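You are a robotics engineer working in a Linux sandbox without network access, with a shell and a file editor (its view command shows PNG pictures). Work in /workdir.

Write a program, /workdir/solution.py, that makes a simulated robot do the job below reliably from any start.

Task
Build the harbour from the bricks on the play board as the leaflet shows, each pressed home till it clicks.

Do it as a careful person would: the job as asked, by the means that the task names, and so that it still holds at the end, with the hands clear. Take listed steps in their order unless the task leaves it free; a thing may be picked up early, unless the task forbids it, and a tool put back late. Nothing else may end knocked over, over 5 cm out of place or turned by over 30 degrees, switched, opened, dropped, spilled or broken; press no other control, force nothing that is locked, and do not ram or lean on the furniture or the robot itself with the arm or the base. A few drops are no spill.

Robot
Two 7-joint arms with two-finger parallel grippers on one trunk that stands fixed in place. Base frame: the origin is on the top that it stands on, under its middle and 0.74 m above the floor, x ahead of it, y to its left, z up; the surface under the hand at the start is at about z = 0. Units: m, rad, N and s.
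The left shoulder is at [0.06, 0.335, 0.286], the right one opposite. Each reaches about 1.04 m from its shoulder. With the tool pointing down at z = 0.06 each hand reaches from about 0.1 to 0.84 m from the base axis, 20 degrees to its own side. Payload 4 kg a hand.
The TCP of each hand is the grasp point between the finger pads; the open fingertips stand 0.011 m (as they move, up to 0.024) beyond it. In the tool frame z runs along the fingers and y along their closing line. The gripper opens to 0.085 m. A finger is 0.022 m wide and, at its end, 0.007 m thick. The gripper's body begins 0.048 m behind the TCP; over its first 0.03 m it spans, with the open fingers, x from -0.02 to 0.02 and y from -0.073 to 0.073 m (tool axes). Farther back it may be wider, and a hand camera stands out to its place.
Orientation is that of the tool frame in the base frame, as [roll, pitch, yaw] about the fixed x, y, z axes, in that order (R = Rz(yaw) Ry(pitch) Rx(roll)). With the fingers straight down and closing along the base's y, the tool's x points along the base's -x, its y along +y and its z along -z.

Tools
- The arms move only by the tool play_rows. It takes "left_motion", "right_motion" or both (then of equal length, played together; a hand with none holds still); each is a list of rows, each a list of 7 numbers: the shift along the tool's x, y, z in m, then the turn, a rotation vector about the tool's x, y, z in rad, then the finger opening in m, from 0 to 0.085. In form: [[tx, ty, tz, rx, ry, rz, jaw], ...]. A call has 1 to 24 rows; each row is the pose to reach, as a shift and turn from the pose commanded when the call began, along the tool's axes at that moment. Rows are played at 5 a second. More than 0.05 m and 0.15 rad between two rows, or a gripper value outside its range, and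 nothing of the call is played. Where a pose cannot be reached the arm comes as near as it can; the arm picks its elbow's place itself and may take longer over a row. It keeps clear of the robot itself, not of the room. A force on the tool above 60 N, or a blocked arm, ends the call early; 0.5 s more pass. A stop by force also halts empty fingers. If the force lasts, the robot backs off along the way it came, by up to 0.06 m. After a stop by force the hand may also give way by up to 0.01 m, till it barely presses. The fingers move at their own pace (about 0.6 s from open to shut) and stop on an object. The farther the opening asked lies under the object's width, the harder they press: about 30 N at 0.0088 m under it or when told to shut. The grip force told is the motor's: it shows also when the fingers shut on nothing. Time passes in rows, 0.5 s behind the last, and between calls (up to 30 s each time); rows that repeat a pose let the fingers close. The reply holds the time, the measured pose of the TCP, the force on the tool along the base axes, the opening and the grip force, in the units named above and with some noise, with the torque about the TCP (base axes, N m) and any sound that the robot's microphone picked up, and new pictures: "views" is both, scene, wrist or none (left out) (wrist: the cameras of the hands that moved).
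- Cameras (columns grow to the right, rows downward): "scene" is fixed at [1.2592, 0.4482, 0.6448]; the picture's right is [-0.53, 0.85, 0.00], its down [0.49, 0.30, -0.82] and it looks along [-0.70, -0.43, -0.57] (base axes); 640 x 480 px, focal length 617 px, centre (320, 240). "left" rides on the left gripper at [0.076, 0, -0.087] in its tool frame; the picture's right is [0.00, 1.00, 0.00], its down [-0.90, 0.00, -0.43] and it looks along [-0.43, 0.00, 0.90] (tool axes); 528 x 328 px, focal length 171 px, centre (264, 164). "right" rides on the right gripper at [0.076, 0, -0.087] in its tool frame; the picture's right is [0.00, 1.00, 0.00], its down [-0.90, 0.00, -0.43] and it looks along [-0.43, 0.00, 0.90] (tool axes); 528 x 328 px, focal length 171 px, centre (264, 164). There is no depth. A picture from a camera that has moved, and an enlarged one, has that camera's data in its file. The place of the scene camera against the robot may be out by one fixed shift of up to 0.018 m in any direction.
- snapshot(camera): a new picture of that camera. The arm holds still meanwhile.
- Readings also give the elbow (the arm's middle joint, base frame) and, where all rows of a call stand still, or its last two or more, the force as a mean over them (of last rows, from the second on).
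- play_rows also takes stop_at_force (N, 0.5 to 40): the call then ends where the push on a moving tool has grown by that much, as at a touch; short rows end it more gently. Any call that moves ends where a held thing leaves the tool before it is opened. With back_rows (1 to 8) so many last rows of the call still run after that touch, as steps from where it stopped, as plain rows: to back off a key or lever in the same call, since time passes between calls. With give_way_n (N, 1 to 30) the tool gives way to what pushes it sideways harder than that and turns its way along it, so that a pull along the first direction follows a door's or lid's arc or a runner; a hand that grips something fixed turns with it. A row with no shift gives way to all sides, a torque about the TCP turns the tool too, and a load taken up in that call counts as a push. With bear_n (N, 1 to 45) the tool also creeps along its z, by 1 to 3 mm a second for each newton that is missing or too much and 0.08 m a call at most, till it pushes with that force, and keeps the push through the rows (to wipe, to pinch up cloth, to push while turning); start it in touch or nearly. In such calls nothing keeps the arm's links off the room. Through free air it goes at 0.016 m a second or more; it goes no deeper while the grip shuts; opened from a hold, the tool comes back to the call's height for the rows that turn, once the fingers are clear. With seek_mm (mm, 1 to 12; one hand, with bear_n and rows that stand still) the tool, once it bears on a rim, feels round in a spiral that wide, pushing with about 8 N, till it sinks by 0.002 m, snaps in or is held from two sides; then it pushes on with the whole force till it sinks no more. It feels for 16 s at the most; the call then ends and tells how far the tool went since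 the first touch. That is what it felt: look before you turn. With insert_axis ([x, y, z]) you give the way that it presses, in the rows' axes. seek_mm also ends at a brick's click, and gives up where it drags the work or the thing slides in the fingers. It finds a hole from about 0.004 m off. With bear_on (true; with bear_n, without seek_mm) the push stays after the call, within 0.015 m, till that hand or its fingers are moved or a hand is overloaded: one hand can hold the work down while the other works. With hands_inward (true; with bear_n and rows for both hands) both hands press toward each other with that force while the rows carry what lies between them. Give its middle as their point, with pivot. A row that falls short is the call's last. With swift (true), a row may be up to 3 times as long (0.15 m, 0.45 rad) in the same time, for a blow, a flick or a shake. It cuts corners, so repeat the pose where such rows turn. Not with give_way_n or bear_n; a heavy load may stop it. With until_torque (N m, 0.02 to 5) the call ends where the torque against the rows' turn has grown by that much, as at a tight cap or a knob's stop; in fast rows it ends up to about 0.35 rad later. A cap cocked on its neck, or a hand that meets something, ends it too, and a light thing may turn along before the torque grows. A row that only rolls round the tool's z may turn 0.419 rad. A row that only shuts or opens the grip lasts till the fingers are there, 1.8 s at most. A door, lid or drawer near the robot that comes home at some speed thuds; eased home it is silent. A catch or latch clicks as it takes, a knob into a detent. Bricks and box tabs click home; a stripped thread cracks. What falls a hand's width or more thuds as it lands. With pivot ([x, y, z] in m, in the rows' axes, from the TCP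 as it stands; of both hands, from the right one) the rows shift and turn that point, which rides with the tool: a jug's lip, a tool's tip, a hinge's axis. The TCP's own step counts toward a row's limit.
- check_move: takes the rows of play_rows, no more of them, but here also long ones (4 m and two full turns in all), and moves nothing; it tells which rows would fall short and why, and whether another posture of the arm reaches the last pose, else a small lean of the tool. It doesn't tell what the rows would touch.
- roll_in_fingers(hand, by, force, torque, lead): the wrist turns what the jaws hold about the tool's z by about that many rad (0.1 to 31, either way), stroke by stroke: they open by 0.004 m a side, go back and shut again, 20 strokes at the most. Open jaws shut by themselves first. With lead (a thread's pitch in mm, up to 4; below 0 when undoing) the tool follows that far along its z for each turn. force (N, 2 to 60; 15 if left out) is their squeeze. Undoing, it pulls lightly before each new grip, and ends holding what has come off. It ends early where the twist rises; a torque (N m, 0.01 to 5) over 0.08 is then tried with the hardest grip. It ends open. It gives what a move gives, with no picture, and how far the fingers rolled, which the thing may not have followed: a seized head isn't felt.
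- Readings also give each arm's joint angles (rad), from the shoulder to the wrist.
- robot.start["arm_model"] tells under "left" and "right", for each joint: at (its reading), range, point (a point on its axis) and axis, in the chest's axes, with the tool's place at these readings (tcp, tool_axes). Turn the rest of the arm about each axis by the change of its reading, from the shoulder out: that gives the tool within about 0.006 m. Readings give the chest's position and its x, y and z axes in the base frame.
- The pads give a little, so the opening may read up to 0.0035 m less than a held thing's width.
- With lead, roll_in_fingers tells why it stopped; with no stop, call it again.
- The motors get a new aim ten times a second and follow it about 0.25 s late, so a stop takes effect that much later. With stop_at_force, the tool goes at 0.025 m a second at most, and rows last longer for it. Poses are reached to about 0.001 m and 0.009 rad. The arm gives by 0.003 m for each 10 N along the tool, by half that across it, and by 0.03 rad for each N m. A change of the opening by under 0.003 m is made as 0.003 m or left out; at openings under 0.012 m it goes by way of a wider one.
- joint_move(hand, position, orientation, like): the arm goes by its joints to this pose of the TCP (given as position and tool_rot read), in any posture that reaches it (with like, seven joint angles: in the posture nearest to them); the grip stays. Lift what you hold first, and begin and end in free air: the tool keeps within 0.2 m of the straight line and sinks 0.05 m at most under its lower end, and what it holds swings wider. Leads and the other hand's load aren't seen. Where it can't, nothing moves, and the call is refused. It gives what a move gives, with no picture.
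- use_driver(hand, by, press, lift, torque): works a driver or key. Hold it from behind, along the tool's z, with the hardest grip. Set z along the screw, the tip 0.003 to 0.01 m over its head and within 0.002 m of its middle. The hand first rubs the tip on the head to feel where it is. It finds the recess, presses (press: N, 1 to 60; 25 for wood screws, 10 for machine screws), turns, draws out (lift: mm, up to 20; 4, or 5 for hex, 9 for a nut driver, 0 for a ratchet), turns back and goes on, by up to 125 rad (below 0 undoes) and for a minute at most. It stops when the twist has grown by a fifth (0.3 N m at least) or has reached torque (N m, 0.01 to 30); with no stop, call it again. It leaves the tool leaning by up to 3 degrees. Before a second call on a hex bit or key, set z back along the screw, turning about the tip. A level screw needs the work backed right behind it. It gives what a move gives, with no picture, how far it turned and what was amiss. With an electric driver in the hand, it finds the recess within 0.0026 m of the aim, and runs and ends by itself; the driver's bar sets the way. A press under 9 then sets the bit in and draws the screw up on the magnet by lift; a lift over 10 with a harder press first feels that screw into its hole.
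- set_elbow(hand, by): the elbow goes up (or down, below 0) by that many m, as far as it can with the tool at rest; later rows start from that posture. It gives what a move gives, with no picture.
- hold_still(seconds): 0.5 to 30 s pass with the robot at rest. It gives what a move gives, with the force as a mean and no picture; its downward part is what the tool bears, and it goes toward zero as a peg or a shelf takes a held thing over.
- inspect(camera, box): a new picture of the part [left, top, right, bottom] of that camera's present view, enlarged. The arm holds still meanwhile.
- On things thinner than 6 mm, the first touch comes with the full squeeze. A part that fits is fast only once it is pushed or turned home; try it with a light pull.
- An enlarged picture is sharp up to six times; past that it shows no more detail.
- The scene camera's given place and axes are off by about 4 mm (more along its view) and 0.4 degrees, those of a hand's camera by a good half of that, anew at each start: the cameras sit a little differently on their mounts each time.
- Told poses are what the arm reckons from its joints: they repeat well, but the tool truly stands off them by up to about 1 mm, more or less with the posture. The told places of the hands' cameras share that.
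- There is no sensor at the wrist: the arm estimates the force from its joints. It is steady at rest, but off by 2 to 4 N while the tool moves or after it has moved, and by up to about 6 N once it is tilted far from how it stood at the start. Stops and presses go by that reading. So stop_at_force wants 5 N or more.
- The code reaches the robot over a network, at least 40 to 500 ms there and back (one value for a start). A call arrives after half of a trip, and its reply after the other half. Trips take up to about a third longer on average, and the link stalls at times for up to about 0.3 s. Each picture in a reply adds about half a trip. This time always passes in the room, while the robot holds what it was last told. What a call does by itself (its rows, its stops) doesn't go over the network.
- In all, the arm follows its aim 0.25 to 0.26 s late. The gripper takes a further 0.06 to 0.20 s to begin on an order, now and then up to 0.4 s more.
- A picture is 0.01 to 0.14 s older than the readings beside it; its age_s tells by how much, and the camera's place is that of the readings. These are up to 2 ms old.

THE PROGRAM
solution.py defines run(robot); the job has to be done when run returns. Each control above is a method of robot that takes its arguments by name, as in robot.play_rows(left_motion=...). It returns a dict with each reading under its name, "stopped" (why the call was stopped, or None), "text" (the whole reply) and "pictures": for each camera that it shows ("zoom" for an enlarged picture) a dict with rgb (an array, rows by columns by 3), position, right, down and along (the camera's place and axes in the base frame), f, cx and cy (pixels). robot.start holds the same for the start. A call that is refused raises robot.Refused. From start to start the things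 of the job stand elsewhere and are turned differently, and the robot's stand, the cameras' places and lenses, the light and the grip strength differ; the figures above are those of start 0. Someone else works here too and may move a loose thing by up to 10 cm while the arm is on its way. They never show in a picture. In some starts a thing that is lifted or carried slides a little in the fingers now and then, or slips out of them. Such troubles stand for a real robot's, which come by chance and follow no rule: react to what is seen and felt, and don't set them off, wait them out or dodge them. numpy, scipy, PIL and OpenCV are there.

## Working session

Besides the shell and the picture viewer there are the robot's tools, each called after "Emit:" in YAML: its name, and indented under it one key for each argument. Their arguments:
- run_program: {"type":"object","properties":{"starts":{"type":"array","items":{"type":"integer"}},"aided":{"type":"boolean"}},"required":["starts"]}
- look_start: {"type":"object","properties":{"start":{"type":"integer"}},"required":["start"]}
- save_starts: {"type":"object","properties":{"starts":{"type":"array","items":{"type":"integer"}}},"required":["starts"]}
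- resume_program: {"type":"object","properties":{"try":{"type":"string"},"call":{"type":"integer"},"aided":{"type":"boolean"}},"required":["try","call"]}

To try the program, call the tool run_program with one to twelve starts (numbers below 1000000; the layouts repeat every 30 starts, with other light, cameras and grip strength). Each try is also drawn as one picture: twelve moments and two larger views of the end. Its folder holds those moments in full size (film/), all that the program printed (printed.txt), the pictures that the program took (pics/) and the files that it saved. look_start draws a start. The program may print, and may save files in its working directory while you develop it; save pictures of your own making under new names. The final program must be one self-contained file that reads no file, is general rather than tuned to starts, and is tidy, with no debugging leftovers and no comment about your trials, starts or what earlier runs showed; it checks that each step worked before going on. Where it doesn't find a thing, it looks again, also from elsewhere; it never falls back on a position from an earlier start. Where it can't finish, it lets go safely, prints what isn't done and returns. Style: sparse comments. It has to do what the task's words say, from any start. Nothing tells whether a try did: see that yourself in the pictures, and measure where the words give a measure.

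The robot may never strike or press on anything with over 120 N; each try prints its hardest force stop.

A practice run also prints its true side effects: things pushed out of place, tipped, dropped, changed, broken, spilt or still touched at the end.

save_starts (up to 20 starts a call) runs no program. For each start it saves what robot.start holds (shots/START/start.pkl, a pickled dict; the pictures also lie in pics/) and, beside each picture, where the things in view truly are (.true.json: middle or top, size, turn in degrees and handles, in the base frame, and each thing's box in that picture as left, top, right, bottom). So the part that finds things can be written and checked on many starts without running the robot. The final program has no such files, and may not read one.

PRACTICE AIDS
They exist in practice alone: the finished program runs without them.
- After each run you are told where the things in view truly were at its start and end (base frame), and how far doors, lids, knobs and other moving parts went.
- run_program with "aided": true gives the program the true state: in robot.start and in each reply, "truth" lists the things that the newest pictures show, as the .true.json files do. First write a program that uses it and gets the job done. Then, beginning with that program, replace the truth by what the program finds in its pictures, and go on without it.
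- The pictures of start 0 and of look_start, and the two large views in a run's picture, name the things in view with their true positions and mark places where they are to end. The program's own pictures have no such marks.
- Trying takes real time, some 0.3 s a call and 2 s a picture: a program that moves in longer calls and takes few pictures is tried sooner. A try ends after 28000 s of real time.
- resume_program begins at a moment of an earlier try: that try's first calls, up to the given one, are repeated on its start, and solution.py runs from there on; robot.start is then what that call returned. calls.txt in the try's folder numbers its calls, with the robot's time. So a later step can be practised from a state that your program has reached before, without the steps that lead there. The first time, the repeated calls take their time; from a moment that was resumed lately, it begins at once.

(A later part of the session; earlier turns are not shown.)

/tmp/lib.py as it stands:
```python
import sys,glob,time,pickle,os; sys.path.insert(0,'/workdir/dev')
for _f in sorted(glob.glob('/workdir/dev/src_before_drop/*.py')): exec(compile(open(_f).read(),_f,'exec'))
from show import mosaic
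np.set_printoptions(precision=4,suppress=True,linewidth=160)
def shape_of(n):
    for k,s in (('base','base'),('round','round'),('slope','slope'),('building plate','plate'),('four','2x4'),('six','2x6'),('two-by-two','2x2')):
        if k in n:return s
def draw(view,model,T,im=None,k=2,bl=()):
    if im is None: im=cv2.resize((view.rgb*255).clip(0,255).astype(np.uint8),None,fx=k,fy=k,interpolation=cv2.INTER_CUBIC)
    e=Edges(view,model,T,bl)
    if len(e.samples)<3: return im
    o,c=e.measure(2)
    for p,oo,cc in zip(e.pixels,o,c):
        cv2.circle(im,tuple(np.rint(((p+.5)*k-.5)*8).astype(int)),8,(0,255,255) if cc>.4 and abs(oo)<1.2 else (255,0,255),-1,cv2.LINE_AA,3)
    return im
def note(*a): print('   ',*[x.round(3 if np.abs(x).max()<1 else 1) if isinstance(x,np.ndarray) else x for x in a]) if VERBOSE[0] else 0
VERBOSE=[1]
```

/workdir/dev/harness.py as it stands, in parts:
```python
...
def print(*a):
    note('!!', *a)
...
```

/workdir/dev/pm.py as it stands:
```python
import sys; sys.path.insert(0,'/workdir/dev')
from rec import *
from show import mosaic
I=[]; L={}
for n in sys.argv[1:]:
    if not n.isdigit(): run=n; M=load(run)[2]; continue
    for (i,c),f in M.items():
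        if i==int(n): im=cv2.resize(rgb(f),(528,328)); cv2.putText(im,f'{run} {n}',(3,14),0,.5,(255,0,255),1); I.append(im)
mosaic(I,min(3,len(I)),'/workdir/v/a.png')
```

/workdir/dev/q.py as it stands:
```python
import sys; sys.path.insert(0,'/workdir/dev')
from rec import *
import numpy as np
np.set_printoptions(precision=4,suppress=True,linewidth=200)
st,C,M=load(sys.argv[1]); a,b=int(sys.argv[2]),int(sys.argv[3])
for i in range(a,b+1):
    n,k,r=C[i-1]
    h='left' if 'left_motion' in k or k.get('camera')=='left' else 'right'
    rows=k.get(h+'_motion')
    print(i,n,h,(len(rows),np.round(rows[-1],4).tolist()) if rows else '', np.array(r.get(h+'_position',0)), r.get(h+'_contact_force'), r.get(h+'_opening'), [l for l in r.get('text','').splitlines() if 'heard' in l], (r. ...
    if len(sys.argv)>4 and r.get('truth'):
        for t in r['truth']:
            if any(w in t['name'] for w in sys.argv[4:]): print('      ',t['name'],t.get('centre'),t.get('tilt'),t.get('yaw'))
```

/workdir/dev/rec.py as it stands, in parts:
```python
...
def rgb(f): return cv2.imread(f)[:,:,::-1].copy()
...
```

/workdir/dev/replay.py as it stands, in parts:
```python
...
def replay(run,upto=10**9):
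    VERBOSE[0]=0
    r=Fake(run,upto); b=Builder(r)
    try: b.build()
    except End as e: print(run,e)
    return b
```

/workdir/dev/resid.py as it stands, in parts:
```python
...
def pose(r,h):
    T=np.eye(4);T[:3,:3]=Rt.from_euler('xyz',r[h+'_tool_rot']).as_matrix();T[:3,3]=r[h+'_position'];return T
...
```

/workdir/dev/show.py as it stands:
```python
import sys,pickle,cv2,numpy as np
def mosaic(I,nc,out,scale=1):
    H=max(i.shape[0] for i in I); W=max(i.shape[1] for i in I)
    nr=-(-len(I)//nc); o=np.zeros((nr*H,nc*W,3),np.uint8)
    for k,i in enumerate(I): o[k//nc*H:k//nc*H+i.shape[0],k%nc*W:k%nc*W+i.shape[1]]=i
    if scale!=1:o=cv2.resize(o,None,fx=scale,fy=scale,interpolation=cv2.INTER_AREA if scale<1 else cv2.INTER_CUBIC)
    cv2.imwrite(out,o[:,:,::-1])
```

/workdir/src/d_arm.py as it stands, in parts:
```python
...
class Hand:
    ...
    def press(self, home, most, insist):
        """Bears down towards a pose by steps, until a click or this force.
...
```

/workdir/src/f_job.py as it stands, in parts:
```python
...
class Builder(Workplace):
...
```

```bash
cd /workdir; python3 dev/q.py 024_start119 318 337 | cut -c1-220; python3 dev/pm.py 024_start119 307 309 313 320 325 327 331 332 335
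```

```text
318 play_rows right (1, [-0.0003, 0.0005, 0.0022, -0.0022, -0.0027, 0.0, 0.0]) [ 0.4904 -0.1397  0.1042] [-0.9, -1.2, 36.0] 0.0317 [] 
319 play_rows right (4, [0.003, -0.0025, -0.0195, 0.0196, 0.0243, -0.0, 0.0]) [ 0.4887 -0.1412  0.1027] [2.0, -1.5, -0.6] 0.0317 [] 
320 inspect right  0 None None [] 
321 play_rows right (1, [0.0, 0.0, 0.0, 0.0, 0.0, 0.0, 0.0387]) [ 0.4888 -0.141   0.1032] [1.9, -1.5, 0.8] 0.0384 [] 
322 play_rows right (3, [0.0, -0.0, -0.0085, 0.0, 0.0, 0.0, 0.0387]) [ 0.4889 -0.1409  0.1121] [0.4, -1.1, -1.6] 0.0384 [] 
323 play_rows right (1, [0.0, 0.0, 0.0, 0.0, 0.0, 0.0, 0.0]) [ 0.4889 -0.141   0.1123] [0.6, -0.8, -1.3] 0.0317 [] 
324 play_rows right (1, [0.001, -0.0012, 0.0017, -0.0059, 0.0008, 0.0046, 0.0]) [ 0.4898 -0.1401  0.1121] [-1.0, -2.2, 4.3] 0.0317 [] 
325 inspect right  0 None None [] 
326 play_rows right (5, [0.0001, 0.0001, -0.025, 0.0, 0.0, 0.0, 0.0]) [ 0.4898 -0.1405  0.1344] [1.3, 0.3, -1.8] 0.0317 [] 
327 snapshot right  0 None None [] 
328 play_rows right (1, [0.0, 0.0, 0.0, 0.0, 0.0, 0.0, 0.0]) [ 0.4899 -0.1404  0.1347] [1.4, 0.3, -1.8] 0.0317 [] 
329 play_rows right (5, [0.0003, 0.0002, -0.05, 0.0, 0.0, 0.0, 0.0]) [ 0.4893 -0.1405  0.1854] [0.1, -0.1, -1.5] 0.0317 [] 
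330 play_rows right (7, [-0.0804, -0.0118, -0.0552, 0.0063, -0.0051, -0.8241, 0.0]) [ 0.4148 -0.1072  0.2391] [1.0, -0.6, 0.7] 0.0317 ['heard: thud'] 
331 snapshot right  0 None None [] 
332 inspect right  0 None None [] 
333 inspect right  0 None None [] 
334 play_rows right (10, [0.1529, -0.0156, 0.1521, 0.1891, 0.35, -1.0167, 0.0]) [ 0.5363 -0.013   0.0872] [0.6, -0.3, 1.7] 0.0317 [] 
335 inspect right  0 None None [] 
336 play_rows right (5, [-0.0152, -0.0008, 0.0394, 0.0003, -0.0038, -0.0067, 0.0]) [ 0.5353 -0.0121  0.0481] [-0.8, 1.0, 6.8] 0.0317 [] 
337 play_rows right (6, [-0.0045, 0.0004, 0.0107, -0.0031, 0.0032, 0.0017, 0.0]) [ 0.535 -0.012  0.048] [0.2, 0.7, 1.7] 0.0317 [] stopped in row 3 (right hand): the force on the tool changed
```

View /workdir/v/a.png

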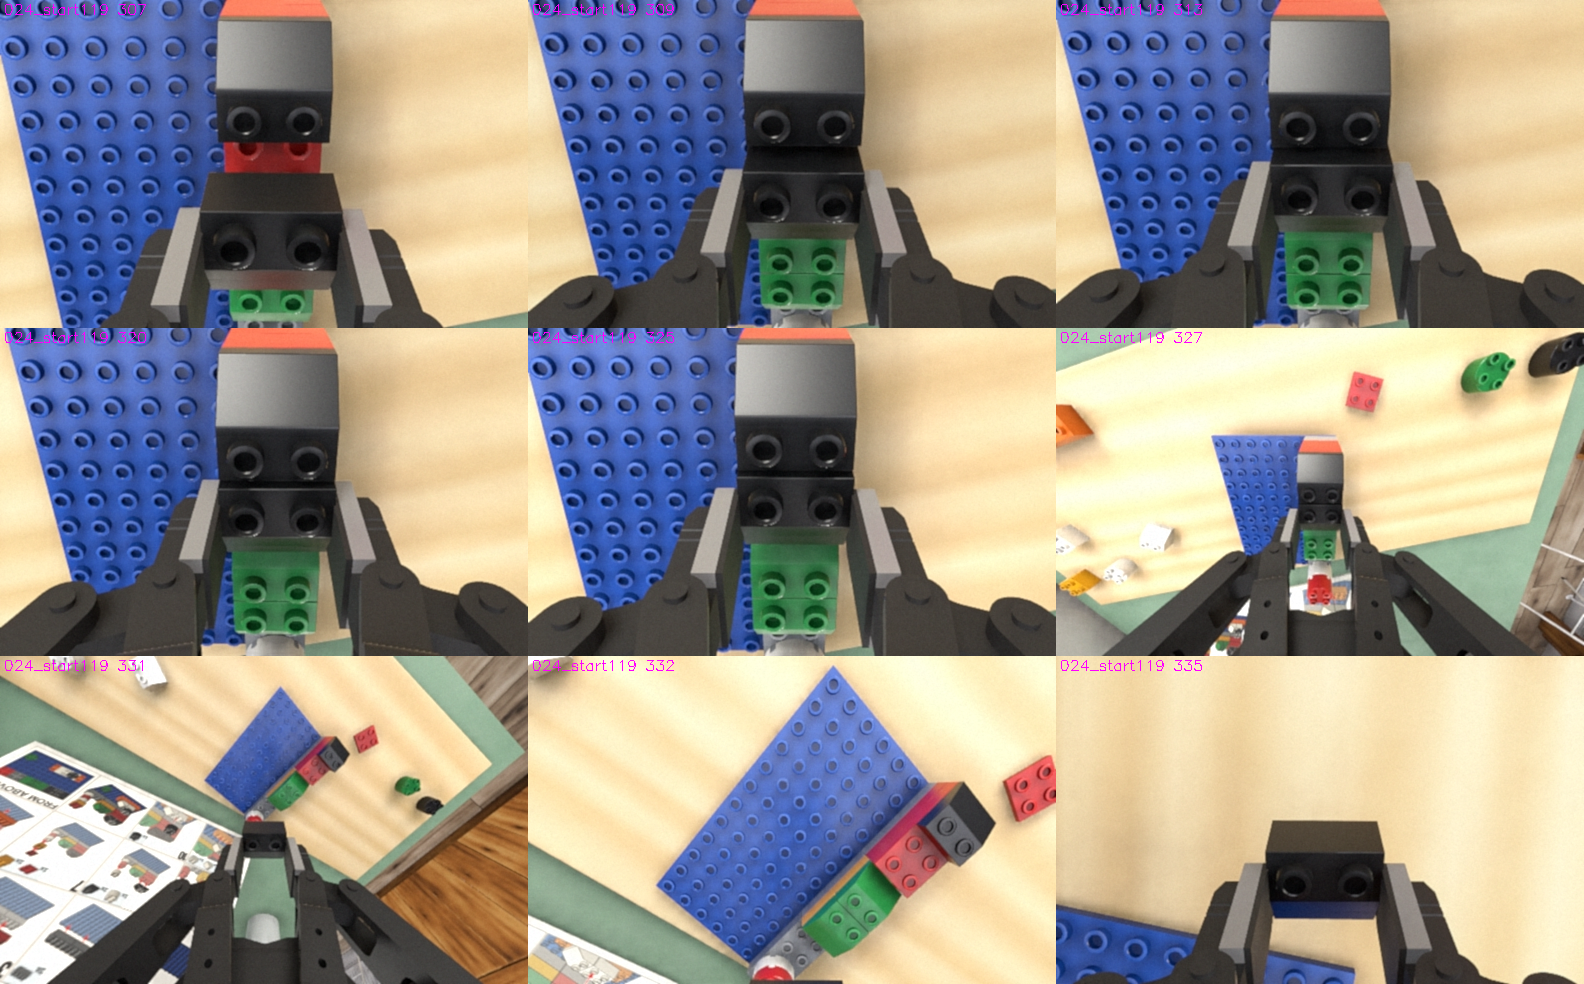

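```bash
cd /workdir; grep -n -A32 '^def fit_held' src/c_find.py; grep -n -A22 '^def plate_mismatch' src/*.py | cut -d- -f3-; grep -n -B1 -A75 '^def refine' src/b_vision.py | cut -d- -f2-; grep -n -A12 '^def spread' src/*.py | cut -d- -f3-; grep -h mismatch runs/01[789]_*/log.txt runs/02[34]_*/log.txt | awk '{print $4}' | sort -n | tr '\n' ' '; cat dev/rec.py
```

```text
405:def fit_held(view, shape, tool, hold, fingers_there):
406-    """The pose of a brick between the pads, where it may have slid and swivelled since it was last seen."""
407-    model, T = model_of(shape), tool @ inverse(hold)
408-    view = View(view.rgb, view.pose, view.f, view.centre)
409-    centre = apply(T, model.centre)
410-    crop = view.crop(centre, model.radius + 14 * MM, 0.3 * MM)
411-    spin = 0.3 if shape == 'round' else 0.025
412-    prior = spread([4 * MM, 0.8 * MM, 3 * MM], [0.025, 0.12, spin], tool)
413-    reaches = (6, 5, 4, 3, 2.5, 2, 2, 1.5, 1.5)
414-    best = refine([crop], model, T, prior, reaches, fingers_there)
415-    if best.support > 0.7:
416-        return best
417-    coarse = view.crop(centre, model.radius + 22 * MM, 0.6 * MM)
418-    matcher, tries = Matcher(coarse, np.zeros_like(coarse.usable), 20), []
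419-    yaws = range(-30, 60, 15) if shape == 'round' else (0,)
420-    for pitch, sunk, yaw in product(range(-40, 41, 10), (-4, 0, 4, 8), yaws):
421-        R = turn(pitch * DEG * tool[:3, 1]) @ T[:3, :3] @ turn(yaw * DEG * Z)
422-        tries.append(matcher.best(model, frame(R, centre + sunk * MM * tool[:3, 2] - R @ model.centre), fingers_there))
423-    for _, T in sorted(tries, key=lambda t: -t[0])[:4]:
424-        fit = refine([crop], model, T, prior, reaches, fingers_there)
425-        if fit.evidence > best.evidence:
426-            best = fit
427-    return best
src/c_find.py:105:def plate_mismatch(view, T):
    """The area in which a view shows ground where the plate should be, or blue beside it."""
    local = plane_grid(*(np.arange(-h - 0.04, h + 0.04, 2 * MM) for h in PLATE_HALF), THIN)
    inset, grid = (PLATE_HALF - np.abs(local[..., :2])).min(-1), apply(T, local)
    ground, blue = (view.sample(view.colour(*names).astype(np.float32), view.project(grid)) > 0.5
                    for names in (('wood', 'mat'), ('blue',)))
    beside = view.sample(view.mask_of(hull_of('base').moved(T).corners, 4).astype(np.float32), view.project(grid)) == 0
    return (view.shows(grid) & (ground & (inset > 4 * MM) | blue & beside)).sum() * (2 * MM) ** 2


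def fit_plate(view, model, T, point, blockers=()):
    """Fits the plate, with what is built on it, round a point; the pose given has to be right to half a stud."""
    T, prior = level(T, BOARD_TOP), spread([0.01, 0.01, 0.001], [0.003, 0.003, 0.1])
    fine = max(1.0, 0.3 * MM / view.pixel_size(point))
    fit = refine([view], model, T, prior, fine * np.array([3, 2.5, 2, 1.5, 1.5, 1.5]), blockers)
    if fit.support > 0.7:
        return fit
    pixel = max(0.7 * MM, view.pixel_size(point))
    crop = view.crop(point, min(0.12, 200 * view.pixel_size(point)), pixel)
    matcher, tries = Matcher(crop, np.zeros_like(crop.usable), round(7 * MM / pixel)), []
    for yaw in np.array([0, -1.5, 1.5, -3, 3, -5, 5]) * DEG:
        turned = frame(turn(yaw * Z), point - turn(yaw * Z) @ point) @ T
        score, found = matcher.best(model, turned, blockers, point)

197:def refine(views, model, T, prior, reaches, blockers=(), anchor=None):
    """Moves the model from T until its edges lie on those of the pictures."""
    anchor = T if anchor is None else anchor
    for k, reach in enumerate(reaches):
        if k % 3 == 0:
            seen = [e for e in (Edges(v, model, T, blockers) for v in views) if len(e.samples) > 8]
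            if not seen:
                return Fit(T)
        centre = apply(T, model.centre)
        rows, offsets, weights = [], [], []
        for edges in seen:
            edges.place(T)
            view = edges.view
            offset, clear = edges.measure(reach)
            q = (edges.points - view.eye) @ view.pose[:3, :3]
            gradient = np.c_[edges.normal, -(edges.normal * q[:, :2]).sum(1) / q[:, 2]] * view.f / q[:, 2:]
            gradient = gradient @ view.pose[:3, :3].T
            rows.append(np.c_[np.cross(edges.points - centre, gradient), gradient])
            offsets.append(offset)
            weights.append(clear * edges.length / (2.5 * MM))
        J, offset, weight = np.vstack(rows), np.concatenate(offsets), np.concatenate(weights)
        away = np.r_[rotvec(T[:3, :3] @ anchor[:3, :3].T), centre - apply(anchor, model.centre)]
        step, scale = np.zeros(6), 0.35 * reach + 0.2
        for widen in (2, 1, 1):
            w = weight / (1 + ((offset - J @ step) / (widen * scale)) ** 2) ** 2 / scale ** 2 / 4
            step = np.linalg.solve(J.T @ (J * w[:, None]) + prior, J.T @ (w * offset) - prior @ away)
        R = turn(step[:3])
        T = frame(R, centre + step[3:] - R @ centre) @ T
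    return judge(views, model, T, blockers)


def judge(views, model, T, blockers=()):
    seen = [e for e in (Edges(v, model, T, blockers) for v in views) if len(e.samples) > 8]
    if not seen:
        return Fit(T)
    hit, length, hole = map(np.concatenate, zip(*((e.hits(), e.length, e.hole) for e in seen)))
    holes = float(hit[hole].mean()) if hole.any() else 0.0
    return Fit(T, float(hit @ length / length.sum()), float(length.sum()), holes, max(e.share for e in seen))


class Matcher:
    """Slides models over a view and tells where their edges agree best with it."""

    def __init__(self, view, mask, reach):
        tones = np.log(view.smooth(0.8) + 0.25)
        gx, gy = (cv2.Sobel(tones, -1, *d, scale=1 / 8) for d in ((1, 0), (0, 1)))
        xx, yy, xy = (gx * gx).sum(-1), (gy * gy).sum(-1), (gx * gy).sum(-1)
        lx, ly = gx.mean(-1), gy.mean(-1)
        soft = cv2.GaussianBlur(mask.astype(np.float32), (0, 0), 2)
        maps = [(xx - yy) / (xx + yy + 0.03 ** 2), 2 * xy / (xx + yy + 0.03 ** 2),
                lx / np.sqrt(lx ** 2 + ly ** 2 + 0.02 ** 2), ly / np.sqrt(lx ** 2 + ly ** 2 + 0.02 ** 2),
                cv2.Sobel(soft, -1, 1, 0, scale=-0.5), cv2.Sobel(soft, -1, 0, 1, scale=-0.5)]
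        maps = np.stack([np.pad(cv2.GaussianBlur(m, (0, 0), 0.7) * view.usable, reach) for m in maps])
        self.view, self.reach = view, reach
        self.windows = sliding_window_view(maps, (2 * reach + 1, 2 * reach + 1), axis=(1, 2))

    def best(self, model, T, blockers=(), point=None):
        edges = Edges(self.view, model, T, blockers)
        if len(edges.samples) < 8:
            return -np.inf, T
        u, v = np.rint(edges.pixels).astype(int).T
        nx, ny = edges.normal.T
        total = np.zeros(self.windows.shape[-2:], np.float32)
        parts = ((~edges.hole, 0, nx * nx - ny * ny, 2 * nx * ny), (edges.hole, 2, nx, ny), (edges.contour, 4, nx, ny))
        for pick, layer, first, second in parts:
            for k, factor in enumerate((first, second)):
                total += np.tensordot((factor * edges.length)[pick].astype(np.float32),
                                      self.windows[layer + k, v[pick], u[pick]], 1)
        dv, du = np.array(np.unravel_index(total.argmax(), total.shape)) - self.reach
        point = apply(T, model.centre) if point is None else point
        move = self.view.pose[:3, :2] @ (du, dv) * self.view.pixel_size(point)
        return total.max() - 0.25 * edges.length.sum(), shifted(T, move)
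src/b_vision.py:188:def spread(shift, angle, axes=None):
    """The weight of a prior with these standard deviations along and about the given axes."""
    R = np.eye(3) if axes is None else axes[:3, :3]
    weight = np.zeros((6, 6))
    weight[:3, :3] = R @ np.diag(np.broadcast_to(angle, 3) ** -2.0) @ R.T
    weight[3:, 3:] = R @ np.diag(np.broadcast_to(shift, 3) ** -2.0) @ R.T
    return weight


def refine(views, model, T, prior, reaches, blockers=(), anchor=None):
    """Moves the model from T until its edges lie on those of the pictures."""
    anchor = T if anchor is None else anchor
    for k, reach in enumerate(reaches):
0.7 25.7 26.4 import glob,pickle,cv2
def load(run):
    if not run.startswith('runs/'): run='runs/'+run
    st,C=pickle.load(open(run+'/calls.pkl','rb'))
    F=sorted((f for f in glob.glob(run+'/pics/*.png') if not f.split('/')[-1].startswith('000_')),key=lambda f:int(f.split('/')[-1].split('_')[0]))
    M={}
    for i,(n,k,r) in enumerate(C,1):
        P=r.get('pictures') or {}
        mine,F=F[:len(P)],F[len(P):]
        for name in P: M[i,name]=next(f for f in mine if f.endswith(name+'.png'))
    return st,C,M
def rgb(f): return cv2.imread(f)[:,:,::-1].copy()
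class End(Exception): pass
class Fake:
    class Refused(Exception): pass
    def __init__(s,run,upto=10**9): s.start,s.C,s.M=load(run); s.i=0; s.upto=upto
    def __getattr__(s,name):
        def call(**k):
            if s.i>=min(s.upto,len(s.C)): raise End('end')
            n,kk,r=s.C[s.i]
            if n!=name or set(x for x in kk if 'motion' in x)!=set(x for x in k if 'motion' in x): raise End(f'diverged at {s.i+1}: {name} vs {n}')
            s.i+=1
            if 'refused' in r: raise s.Refused(r['refused'])
            r=dict(r)
            if r.get('pictures'): r['pictures']={c:{**p,'rgb':rgb(s.M[s.i,c])} for c,p in r['pictures'].items()}
            return r
        return call
```

```bash
cd /workdir; cat > dev/heldjump.py <<'E'
import sys,glob,re,numpy as np,collections
np.set_printoptions(precision=2,suppress=True,linewidth=200)
def vec(s): return np.array([float(x) for x in s.split()])
R=[]
for pat in sys.argv[1:]:
  for d in sorted(glob.glob('runs/'+pat)):
    held=[];first=None;press=[];state=0
    for l in open(d+'/log.txt'):
        m=re.match(r'\[(\d+) \d+\] (\S+)',l)
        if not m: continue
        k=m.group(2); v=re.findall(r'\[([^\]]*)\]',l)[1:]
        if k=='gripped' and state==0: held=[]
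        if k=='held' and state==0: held.append((int(m.group(1)),float(l.split()[3]),vec(v[0]),vec(v[1])))
        if k=='poised' and state==0: state=1
        if k=='press' and state==1: press.append((vec(v[0]),int(l.split()[-1])))
        if k not in('press','poised') and state==1: state=2
        if k=='===':
            if len(held)>=3 and press: R.append((d[5:],int(l.split()[4]),held[-1],press[-1][1]>0,press[0][0][2],held[-2]))
            held=[];press=[];state=0
for s in range(1,21):
    r=[x for x in R if x[1]==s]; J=np.array([x[2][2] for x in r])
    print(s,len(r),'click',np.mean([x[3] for x in r]).round(2),'jump mean',J.mean(0),'sd',J.std(0),'support',np.mean([x[2][1] for x in r]).round(2),'hover jump sd',np.array([x[5][2] for x in r]).std(0))
j=np.array([np.linalg.norm(x[2][2][:2]) for x in R]); c=np.array([x[3] for x in R])
for lo,hi in((0,.1),(.1,.2),(.2,.4),(.4,.8),(.8,9)): m=(j>=lo)&(j<hi); print(lo,hi,m.sum(),c[m].mean().round(2))
for x in R:
    if np.linalg.norm(x[2][2][:2])>.6: print(x[0],x[1],x[2],x[3],x[4])
E
python3 dev/heldjump.py '017_*' '018_*' '019_*' '023_*' '024_*'
```

```text
1 54 click 0.94 jump mean [ 0.01 -0.02  0.05] sd [0.07 0.06 0.11] support 0.88 hover jump sd [0.16 0.06 0.14]
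2 54 click 0.94 jump mean [ 0.02 -0.   -0.01] sd [0.18 0.05 0.52] support 0.86 hover jump sd [0.18 0.06 0.49]
3 53 click 0.91 jump mean [ 0.02 -0.   -0.06] sd [0.35 0.03 0.61] support 0.85 hover jump sd [0.18 0.05 0.92]
4 53 click 0.91 jump mean [ 0.   -0.02 -0.06] sd [0.1  0.06 0.22] support 0.87 hover jump sd [0.15 0.06 0.39]
5 53 click 0.89 jump mean [ 0.05 -0.01  0.04] sd [0.37 0.06 0.32] support 0.85 hover jump sd [0.16 0.07 0.12]
6 53 click 1.0 jump mean [ 0.04 -0.04  0.09] sd [0.07 0.07 0.15] support 0.78 hover jump sd [0.12 0.11 0.63]
7 53 click 0.92 jump mean [ 0.01 -0.    0.02] sd [0.1  0.07 0.11] support 0.87 hover jump sd [0.17 0.08 0.21]
8 53 click 1.0 jump mean [ 0.01  0.01 -0.02] sd [0.08 0.06 0.14] support 0.81 hover jump sd [0.08 0.08 0.15]
9 53 click 0.79 jump mean [-0.18  0.02  0.12] sd [1.37 0.03 0.61] support 0.8 hover jump sd [0.22 0.05 0.94]
10 53 click 0.92 jump mean [ 0.01 -0.02  0.19] sd [0.32 0.04 0.28] support 0.79 hover jump sd [0.16 0.05 0.71]
11 53 click 0.91 jump mean [0.11 0.01 0.05] sd [0.18 0.03 0.2 ] support 0.83 hover jump sd [0.16 0.04 0.43]
12 53 click 0.83 jump mean [-0.27 -0.02  0.38] sd [0.46 0.08 0.48] support 0.77 hover jump sd [0.17 0.04 0.87]
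13 53 click 1.0 jump mean [ 0.05 -0.03  0.06] sd [0.06 0.07 0.11] support 0.77 hover jump sd [0.14 0.14 0.46]
14 52 click 0.79 jump mean [-0.02  0.03 -0.08] sd [0.08 0.08 0.16] support 0.86 hover jump sd [0.13 0.08 0.72]
15 52 click 0.88 jump mean [ 0.1  -0.09  0.2 ] sd [0.18 0.16 0.23] support 0.85 hover jump sd [0.16 0.14 0.38]
16 52 click 0.71 jump mean [-0.01  0.   -0.02] sd [0.07 0.03 0.31] support 0.9 hover jump sd [0.16 0.04 0.79]
17 52 click 0.98 jump mean [ 0.1  -0.09  0.19] sd [0.11 0.1  0.15] support 0.82 hover jump sd [0.14 0.13 0.7 ]
18 52 click 0.9 jump mean [ 0.03 -0.02  0.06] sd [0.07 0.06 0.13] support 0.83 hover jump sd [0.12 0.12 0.28]
19 52 click 0.96 jump mean [ 0.04 -0.    0.1 ] sd [0.37 0.03 0.48] support 0.74 hover jump sd [0.25 0.06 0.69]
20 52 click 1.0 jump mean [ 0.02 -0.02  0.03] sd [0.06 0.06 0.15] support 0.79 hover jump sd [0.08 0.09 0.2 ]
0 0.1 518 0.92
0.1 0.2 299 0.9
0.2 0.4 162 0.93
0.4 0.8 57 0.91
0.8 9 19 0.63
017_start32 3 (114, 0.78, array([ 1.8,  0. , -1.5]), array([ 0.1, -1.4, -0.1])) True 1.6
017_start32 19 (507, 0.61, array([ 2. ,  0. , -2.2]), array([ 0.  , -0.19, -0.04])) True 1.3
017_start49 10 (263, 0.77, array([ 1.2, -0. ,  0.5]), array([-0.1, -2.7, -0. ])) True 1.1
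017_start53 5 (224, 0.78, array([-1.7, -0.1, -1.5]), array([-0.15,  0.97, -0.2 ])) True 1.9
017_start59 3 (97, 0.84, array([-0.69, -0.1 , -0.63]), array([-0.28,  0.55, -0.05])) True 2.4
017_start59 9 (233, 0.72, array([-4.8, -0. , -0.5]), array([-0. , 11.8, -0. ])) False 5.5
017_start59 12 (305, 0.7, array([-1.2, -0.2,  1.3]), array([-0.38,  0.12, -0.3 ])) True 0.892
018_start10 9 (266, 0.71, array([2.6, 0. , 2.5]), array([-0. , -1.5,  0.1])) False 6.2
018_start34 12 (310, 0.75, array([-0.7 , -0.15,  0.71]), array([-0.09,  0.08,  0.09])) True 1.3
018_start36 12 (324, 0.75, array([-1.2, -0.1,  1.2]), array([-0.18,  0.03,  0.06])) True 0.777
019_start30 9 (249, 0.73, array([0.8 , 0.04, 0.62]), array([ 0.1, -1.1, -0. ])) True 1.6
019_start30 12 (316, 0.7, array([-0.66, -0.05,  0.75]), array([ 0.12, -0.4 , -0.17])) True 2.6
019_start39 9 (258, 0.71, array([0.74, 0.02, 0.53]), array([ 0., -1., -0.])) True 1.5
019_start44 3 (121, 0.83, array([ 0.98,  0.07, -0.84]), array([ 0.25, -0.71, -0.07])) True 2.3
019_start46 9 (256, 0.72, array([-6.3,  0. , -2.5]), array([ 0.1, 11.6, -0. ])) False -0.998
019_start46 19 (557, 0.64, array([ 0.71, -0.01,  0.01]), array([-0.1, -1.3,  0.1])) True 0.103
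019_start47 12 (314, 0.67, array([-0.77,  0.01,  0.58]), array([0.15, 0.26, 0.01])) True 3.2
023_start103 15 (414, 0.82, array([ 0.68, -0.04,  0.77]), array([ 0.04, -0.81, -0.06])) True 2.5
023_start104 9 (254, 0.75, array([0.64, 0.02, 0.63]), array([ 0.06, -0.27,  0.08])) False 4.7
023_start104 11 (337, 0.85, array([0.63, 0.06, 0.5 ]), array([ 0.11, -0.86,  0.1 ])) False 4.8
023_start104 12 (386, 0.71, array([-0.73, -0.  ,  0.64]), array([-0.03, -0.7 , -0.05])) True 3.0
023_start105 5 (142, 0.84, array([ 0.94,  0.09, -0.81]), array([ 0.13, -0.44, -0.09])) True 2.5
023_start106 9 (243, 0.74, array([0.89, 0.07, 0.58]), array([ 0.1, -1.7, -0. ])) False 5.2
023_start106 12 (329, 0.75, array([-0.76, -0.14,  0.61]), array([-0.16,  0.14,  0.04])) True 0.335
023_start107 12 (378, 0.73, array([-0.7 , -0.18,  0.76]), array([ 0.07, -0.21, -0.14])) False 4.5
024_start112 12 (297, 0.67, array([-1.6,  0.1,  1.7]), array([ 0.21,  0.47, -0.12])) True 3.4
024_start113 12 (286, 0.73, array([-1.1, -0. ,  1.1]), array([-0.21, -0.76,  0.17])) True 4.3
024_start117 9 (254, 0.71, array([-5. ,  0. , -1.8]), array([0.2, 9.1, 0.2])) False -0.089
024_start119 10 (270, 0.66, array([-0.6 , -0.07,  0.65]), array([-0.05, -0.24,  0.05])) True 1.1
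024_start119 12 (309, 0.7, array([-1.5, -0.2,  1.7]), array([-0.09, -0.19, -0.12])) False 5.1
024_start120 5 (149, 0.83, array([ 1.2,  0. , -1.1]), array([ 0.02, -0.85, -0.1 ])) True 1.6
024_start120 9 (229, 0.7, array([1. , 0. , 0.9]), array([ 0.04, -0.85, -0.07])) False 5.6
024_start120 10 (256, 0.7, array([-0.63, -0.09,  0.72]), array([ 0.06, -0.55, -0.15])) True 1.8
024_start120 12 (297, 0.71, array([-0.61, -0.3 ,  0.62]), array([-0.35, -0.73, -0.19])) True 2.0
024_start122 12 (300, 0.73, array([-0.85,  0.  ,  0.97]), array([0.03, 0.23, 0.02])) True 3.0
```

```bash
cd /workdir; cat dev/replay.py dev/lib.py; python3 dev/pm.py 017_start59 231 233 018_start10 264 266 019_start46 254 256 024_start117 252 254 024_start120 227 229 023_start106 241 243; python3 - <<'E'
from PIL import Image
print(Image.open('/workdir/v/a.png').size)
E
```

```text
# replays a run with the source it was made with (runs/X/solution.py if there) and calls hooks
from lib import *
from rec import *
def replay(run,upto=10**9):
    VERBOSE[0]=0
    r=Fake(run,upto); b=Builder(r)
    try: b.build()
    except End as e: print(run,e)
    return b
import sys,glob,time,pickle,os; sys.path.insert(0,'/workdir/dev')
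for _f in sorted(glob.glob(os.environ.get('SRC','/workdir/src')+'/*.py')): exec(compile(open(_f).read(),_f,'exec'))
from show import mosaic
np.set_printoptions(precision=4,suppress=True,linewidth=160)
def shape_of(n):
    for k,s in (('base','base'),('round','round'),('slope','slope'),('building plate','plate'),('four','2x4'),('six','2x6'),('two-by-two','2x2')):
        if k in n:return s
def draw(view,model,T,im=None,k=2,bl=()):
    if im is None: im=cv2.resize((view.rgb*255).clip(0,255).astype(np.uint8),None,fx=k,fy=k,interpolation=cv2.INTER_CUBIC)
    e=Edges(view,model,T,bl)
    if len(e.samples)<3: return im
    o,c=e.measure(2)
    for p,oo,cc in zip(e.pixels,o,c):
        cv2.circle(im,tuple(np.rint(((p+.5)*k-.5)*8).astype(int)),8,(0,255,255) if cc>.4 and abs(oo)<1.2 else (255,0,255),-1,cv2.LINE_AA,3)
    return im
def note(*a): print('   ',*[x.round(3 if np.abs(x).max()<1 else 1) if isinstance(x,np.ndarray) else x for x in a]) if VERBOSE[0] else 0
VERBOSE=[1]
(1584, 1312)
```

View /workdir/v/a.png

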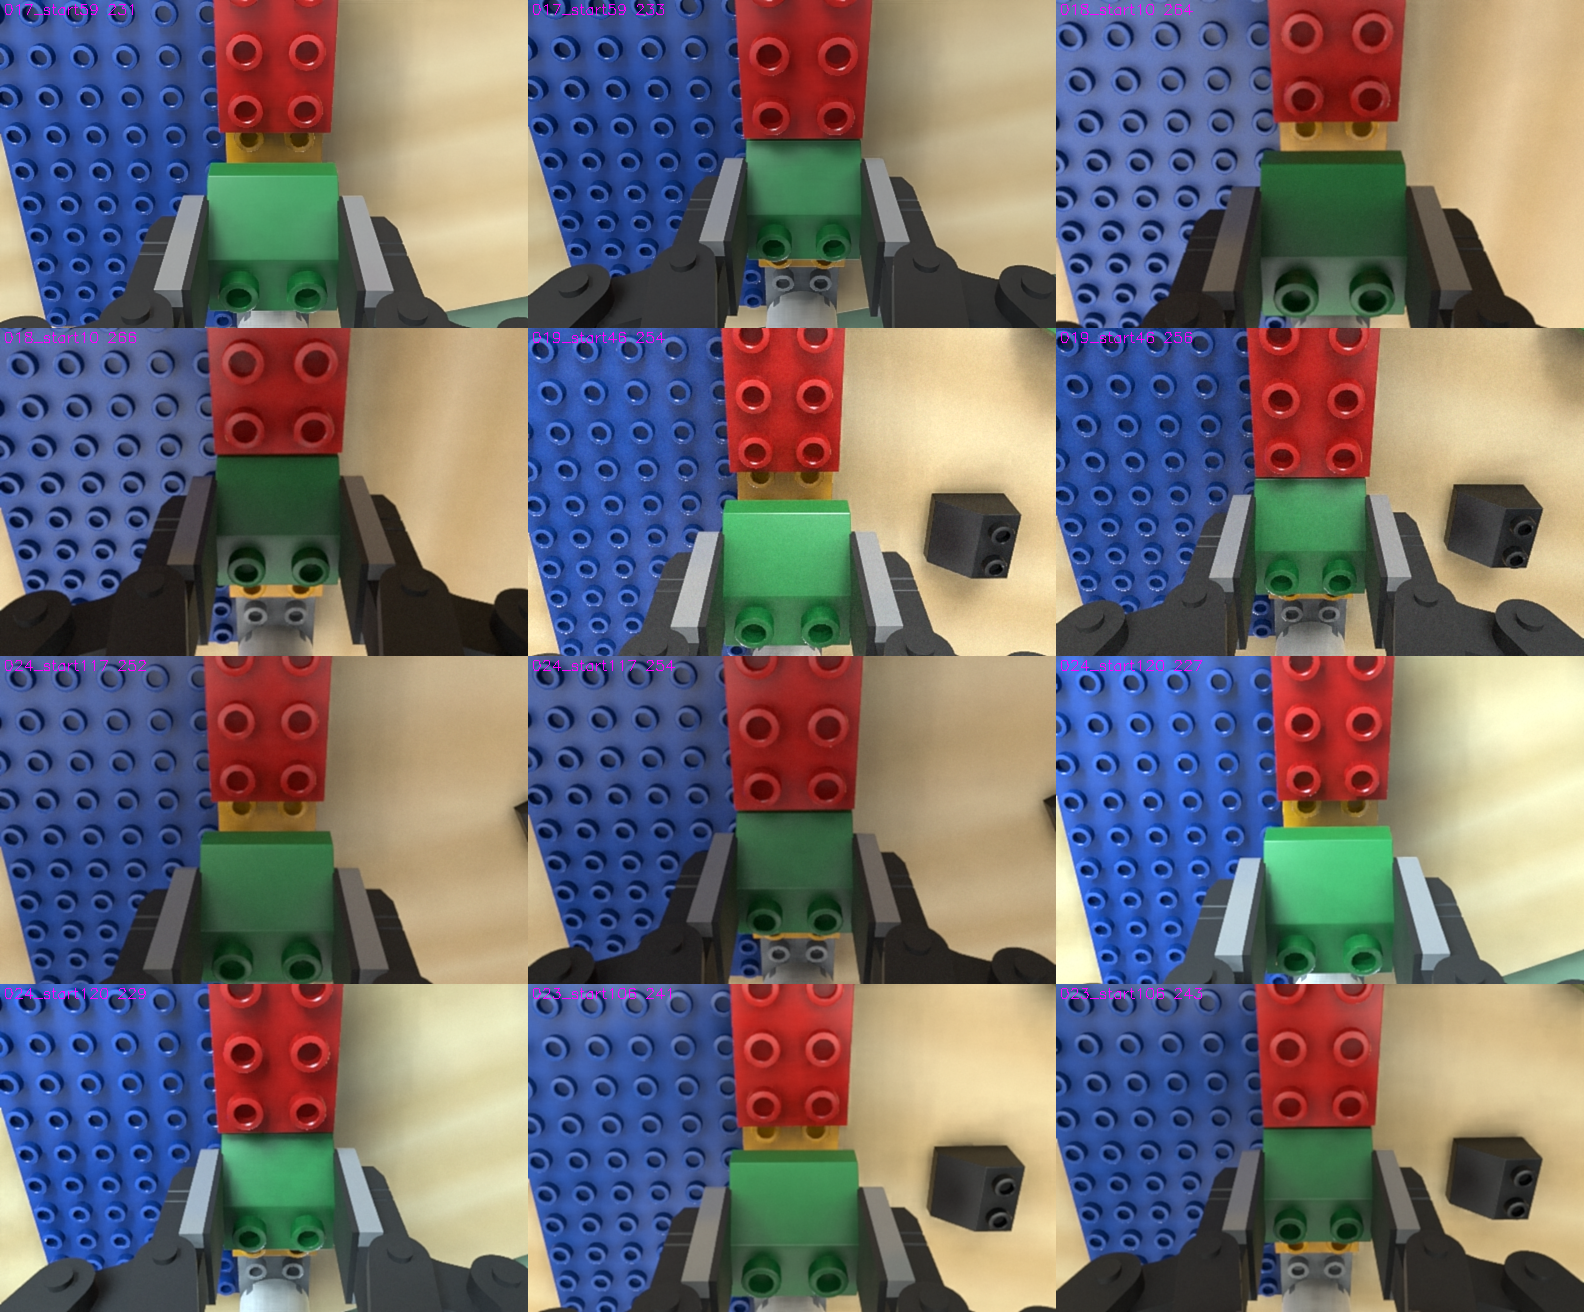

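```bash
cd /workdir; export OMP_NUM_THREADS=1; cp -r src dev/src_024; sed -n 105,187p src/b_vision.py; grep -n -A42 '^class Solid' src/a_geom.py | cut -d- -f2-; grep -n -A42 '^class Brick' src/*.py | cut -d- -f3-
cat > dev/mk_held.py <<'E'
# replays runs and stores what check_hold saw
from replay import *
out=[]
orig=Builder.check_hold
def hook(self,view):
    g=self.held; r=self.link.robot
    before=g.hold.copy()
    rec=dict(run=RUN,call=r.i,seat=len(self.built),shape=g.brick.shape,tool=g.hand.pose.copy(),hold=before,opening=g.hand.opening,plate=self.plate.copy(),
             view=(view.pose,view.f,view.centre),file=next(f for (i,c),f in r.M.items() if i==r.i),gain=g.hand.gain.copy(),by=sys._getframe(1).f_code.co_name,
             by2=sys._getframe(2).f_code.co_name,rgb=(np.clip(view.rgb/2,0,1)*255).astype(np.uint8) if 0 else None,mean=view.rgb.mean((0,1)))
    out.append(rec)
    orig(self,view); rec['after']=g.hold.copy()
Builder.check_hold=hook
for RUN in sorted(glob.glob('runs/'+sys.argv[1])):
    replay(RUN); print(RUN,len(out),flush=True)
pickle.dump(out,open(sys.argv[2],'wb'))
E
grep -n -A16 'def balance' src/b_vision.py; grep -n -A10 'def of' src/b_vision.py
(SRC=/workdir/dev/src_024 python3 dev/mk_held.py '024_*' dev/held24.pkl > /tmp/h24.txt 2>&1 &) ; (SRC=/workdir/dev/src_023 python3 dev/mk_held.py '023_*' dev/held23.pkl > /tmp/h23.txt 2>&1 &)
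```

```text
                'orange': (a > 0.33) & (angle >= 24) & (angle < 60) & (value > 0.4),
                'yellow': (a > 0.1) & (b < -0.55) & (angle >= 60) & (value > 0.4),
                'green': (a < -0.33) & (b < -0.15),
                'black': (value < 0.36) & (np.abs(a) < 0.3) & (b > -0.5) & (b < 0.15) | neutral & (value < 0.46),
                'grey': neutral & (value > 0.33) & (value < 0.85),
                'white': neutral & (value > 0.6),
                'pink': (a > 0.1) & (np.abs(angle) < 24) & (value > 0.6),
                'wood': (a > 0) & (a < 0.25) & (b < -0.15) & (b > -0.5) & (value > 0.45),
                'mat': (a < -0.07) & (a > -0.35) & (b < -0.08) & (b > -0.4) & (value > 0.25)}
        return np.any([self.cache['colours'][name] for name in names], 0).astype(np.uint8) & self.usable


# ---------------------------------------------------------------- fitting a model to a picture

class Edges:
    """The edge samples of a model that a view can see."""

    def __init__(self, view, model, T, blockers=()):
        samples, contour = model.seen_from(apply(inverse(T), view.eye))
        points = apply(T, samples[:, :3])
        keep = view.shows(points)
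        for solid in blockers:
            keep[keep] = ~solid.hides(points[keep], view.eye, 0.7 * MM)
        self.view, self.share = view, samples[keep, 13].sum() / (samples[:, 13].sum() + 1e-9)
        self.samples, self.contour = samples[keep], contour[keep]
        self.hole = self.samples[:, 12] == HOLE
        self.place(T)

    def place(self, T):
        s = self.samples
        self.points = apply(T, s[:, :3])
        self.pixels = self.view.project(self.points)
        step = self.view.project(apply(T, s[:, :3] + 0.1 * MM * s[:, 3:6])) - self.pixels
        self.normal = unit(step)[:, ::-1] * (1, -1)
        outward = np.where(self.hole[:, None], s[:, 9:12], s[:, 6:9] + s[:, 9:12])
        out = self.view.project(apply(T, s[:, :3] + 0.1 * MM * outward)) - self.pixels
        self.normal *= np.where((out * self.normal).sum(1) < 0, -1, 1)[:, None]
        seen = np.linalg.norm(step, axis=1) * self.view.pixel_size(self.points) / (0.1 * MM)
        self.length = s[:, 13] * seen.clip(0, 1)

    def measure(self, reach):
        """For each sample the offset to the likeliest edge across it, in pixels, and how clear that edge is."""
        view, count = self.view, int(np.ceil(reach)) + 2
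        steps = np.arange(-count, count + 1.0)
        line = self.pixels[:, None] + steps[:, None] * self.normal[:, None]
        side = self.normal[:, None, ::-1] * (1, -1)
        rgb = view.smooth(0.8 if reach < 5 else 1.3)
        strips = np.stack([view.sample(rgb, line + k * side) for k in (-1, 0, 1)])
        left, middle, right = strips / (strips[1].mean(1, keepdims=True) + 0.25)
        profile = (left + middle + right) / 3
        slope = (profile[:, 2:] - profile[:, :-2]) / 2
        either = np.linalg.norm(slope, axis=-1)
        # A stud's hole is darker than its rim, except on a black brick.
        black = strips[1].max(-1).mean(1, keepdims=True) < 0.47
        strength = np.where(self.hole[:, None], np.maximum(slope.sum(-1) / np.sqrt(3), 0.75 * black * either), either)
        across = np.linalg.norm(left - right, axis=-1)[:, 2:-2] / 2
        before, here, after = strength[:, :-2], strength[:, 1:-1], strength[:, 2:]
        offset = steps[2:-2] + (0.5 * (before - after) / np.minimum(before - 2 * here + after, -1e-6)).clip(-0.5, 0.5)
        clear = ((here ** 2 - across ** 2) / (here ** 2 + 0.018 ** 2)).clip(0) * (here >= before) * (here >= after)
        best = (clear * here ** 0.3 * np.exp(-0.5 * (offset / reach) ** 2)).argmax(1)
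        rows = np.arange(len(best))
        return offset[rows, best], clear[rows, best]

    def hits(self):
        """How well the picture bears each sample out, from 0 to 1."""
        offset, clear = self.measure(2)
        slack = max(0.9, 0.4 * MM / self.view.pixel_size(self.points.mean(0)))
        return clear * np.exp(-0.5 * (offset / slack) ** 2)


@dataclass
class Fit:
    pose: np.ndarray
    support: float = 0.0
    length: float = 0.0
    holes: float = 0.0
    share: float = 0.0

    @property
    def evidence(self):
        return (self.support - 0.35) * self.length


105:class Solid:
    """A convex body."""

    def __init__(self, corners, planes=None):
        self.corners = corners
        if planes is None:
            planes = ConvexHull(corners).equations
            planes = planes[np.unique(planes.round(5) + 0.0, axis=0, return_index=True)[1]]
        self.planes = planes

    def moved(self, T):
        return Solid(apply(T, self.corners), self.planes @ inverse(T))

    def distance(self, points):
        return (points @ self.planes[:, :3].T + self.planes[:, 3]).max(-1)

    def hides(self, points, eye, grow):
        a = points @ self.planes[:, :3].T + self.planes[:, 3] - grow
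        b = self.planes[:, :3] @ eye + self.planes[:, 3] - grow
        t = a / (a - b + 1e-15)
        enter = np.where(a > 0, np.where(b > 0, 2, t), 0).max(1)
        return enter < np.where((b > 0) & (a <= 0), t, 1).min(1)


# ---------------------------------------------------------------- shapes

EDGE, SMOOTH, RIM, HOLE = range(4)


class Model:
    """Solids and studs, with samples of their edges: point, direction, both face normals, kind, length."""

    def __init__(self, solids, studs, samples):
        self.solids, self.studs, self.samples = solids, studs, samples
        self.corners = np.vstack([s.corners for s in solids])
        self.centre = (self.corners.min(0) + self.corners.max(0)) / 2
        self.radius = np.linalg.norm(self.corners - self.centre, axis=1).max()
        tips = studs[:, None] + STUD_RADIUS * circle(8) + STUD_HEIGHT * Z
        self.outline = np.vstack([self.corners, tips.reshape(-1, 3)])

    def moved(self, T):
        s = self.samples.copy()
        s[:, :12] = (s[:, :12].reshape(-1, 4, 3) @ T[:3, :3].T).reshape(-1, 12)
src/a_geom.py:280:class Brick:
    colour: str
    shape: str
    pose: np.ndarray
    support: float = 1.0

    def __str__(self):
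        return f'{self.colour} {self.shape}'

    @property
    def kind(self):
        return self.colour, self.shape

    @property
    def model(self):
        return model_of(self.shape)

    @property
    def centre(self):
        return apply(self.pose, self.model.centre)

    @property
    def body(self):
        return self.model.solids[0].moved(self.pose)

    @property
    def hull(self):
        return hull_of(self.shape).moved(self.pose)

    def moved(self, T):
        return Brick(self.colour, self.shape, T @ self.pose, self.support)


def seats():
    """The bricks of the harbour in the order of building, in the frame of the base plate."""
    return [Brick(colour, shape, frame(turn(halves * np.pi * Z), (
        (column + SHAPES[shape][0] / 2 - 6) * PITCH, (3 - row) * PITCH, THIN + course * COURSE)))
        for colour, shape, column, row, course, halves in DESIGN]


# ---------------------------------------------------------------- the gripper

WIDE_OPEN = 85 * MM
76:    def balance(self, where, gain):
77-        """Gives the wood within the mask its usual colour, starting from the last gain; returns the new gain."""
78-        rgb = self.rgb[(where & self.usable) > 0][::3]
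79-        if len(rgb) > 200:
80-            hue, saturation, value = cv2.cvtColor(rgb[None], cv2.COLOR_RGB2HSV)[0].T
81-            wood = (hue > 25) & (hue < 70) & (saturation > 0.12) & (saturation < 0.55) & (value > 0.4)
82-            if wood.sum() > 200:
83-                rgb = rgb[wood & (value >= np.percentile(value[wood], 30))]
84-                found = WOOD / np.median(rgb, 0)
85-                burnt = np.mean(rgb.max(1) > 0.985) > 0.4
86-                gain = gain * found[2] / gain[2] if burnt else found
87-        self.rgb = self.rgb * gain.astype(np.float32)
88-        return gain
89-
90-    def smooth(self, blur):
91-        if blur not in self.cache:
92-            self.cache[blur] = cv2.GaussianBlur(self.rgb, (0, 0), blur)
19:    def of(picture):
20-        u, _, vt = np.linalg.svd(np.stack([picture[k] for k in ('right', 'down', 'along')], 1))
21-        return View(picture['rgb'].astype(np.float32) / 255, frame(u @ vt, picture['position']),
22-                    picture['f'], (picture['cx'] - 0.5, picture['cy'] - 0.5))
23-
24-    def project(self, points):
25-        q = (np.asarray(points) - self.eye) @ self.pose[:3, :3]
26-        return self.centre + self.f * q[..., :2] / np.maximum(q[..., 2:], 1e-3)
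27-
28-    def at_height(self, pixels, z):
29-        q = (np.asarray(pixels, float) - self.centre) / self.f
```

```bash
cd /workdir; for i in $(seq 56); do pgrep -f mk_held >/dev/null || break; sleep 10; done; cat /tmp/h24.txt /tmp/h23.txt | cut -c1-120
```

```text
runs/024_start112 64
runs/024_start113 127
runs/024_start114 194
runs/024_start115 257
runs/024_start116 320
runs/024_start117 384
runs/024_start118 446
the black slope does not go onto its seat; trying again
runs/024_start119 513
runs/024_start120 580
runs/024_start121 644
runs/024_start122 707
runs/023_start100 64
the right hand was stopped on its way; trying again
runs/023_start101 127
runs/023_start102 188
the fingers did not close on the grey 2x4; trying again
runs/023_start103 251
the green slope does not go onto its seat; trying again
runs/023_start104 322
runs/023_start105 385
runs/023_start106 452
the green slope does not go onto its seat; trying again
the red plate is not home on its seat; trying again
runs/023_start107 525
runs/023_start108 589
```

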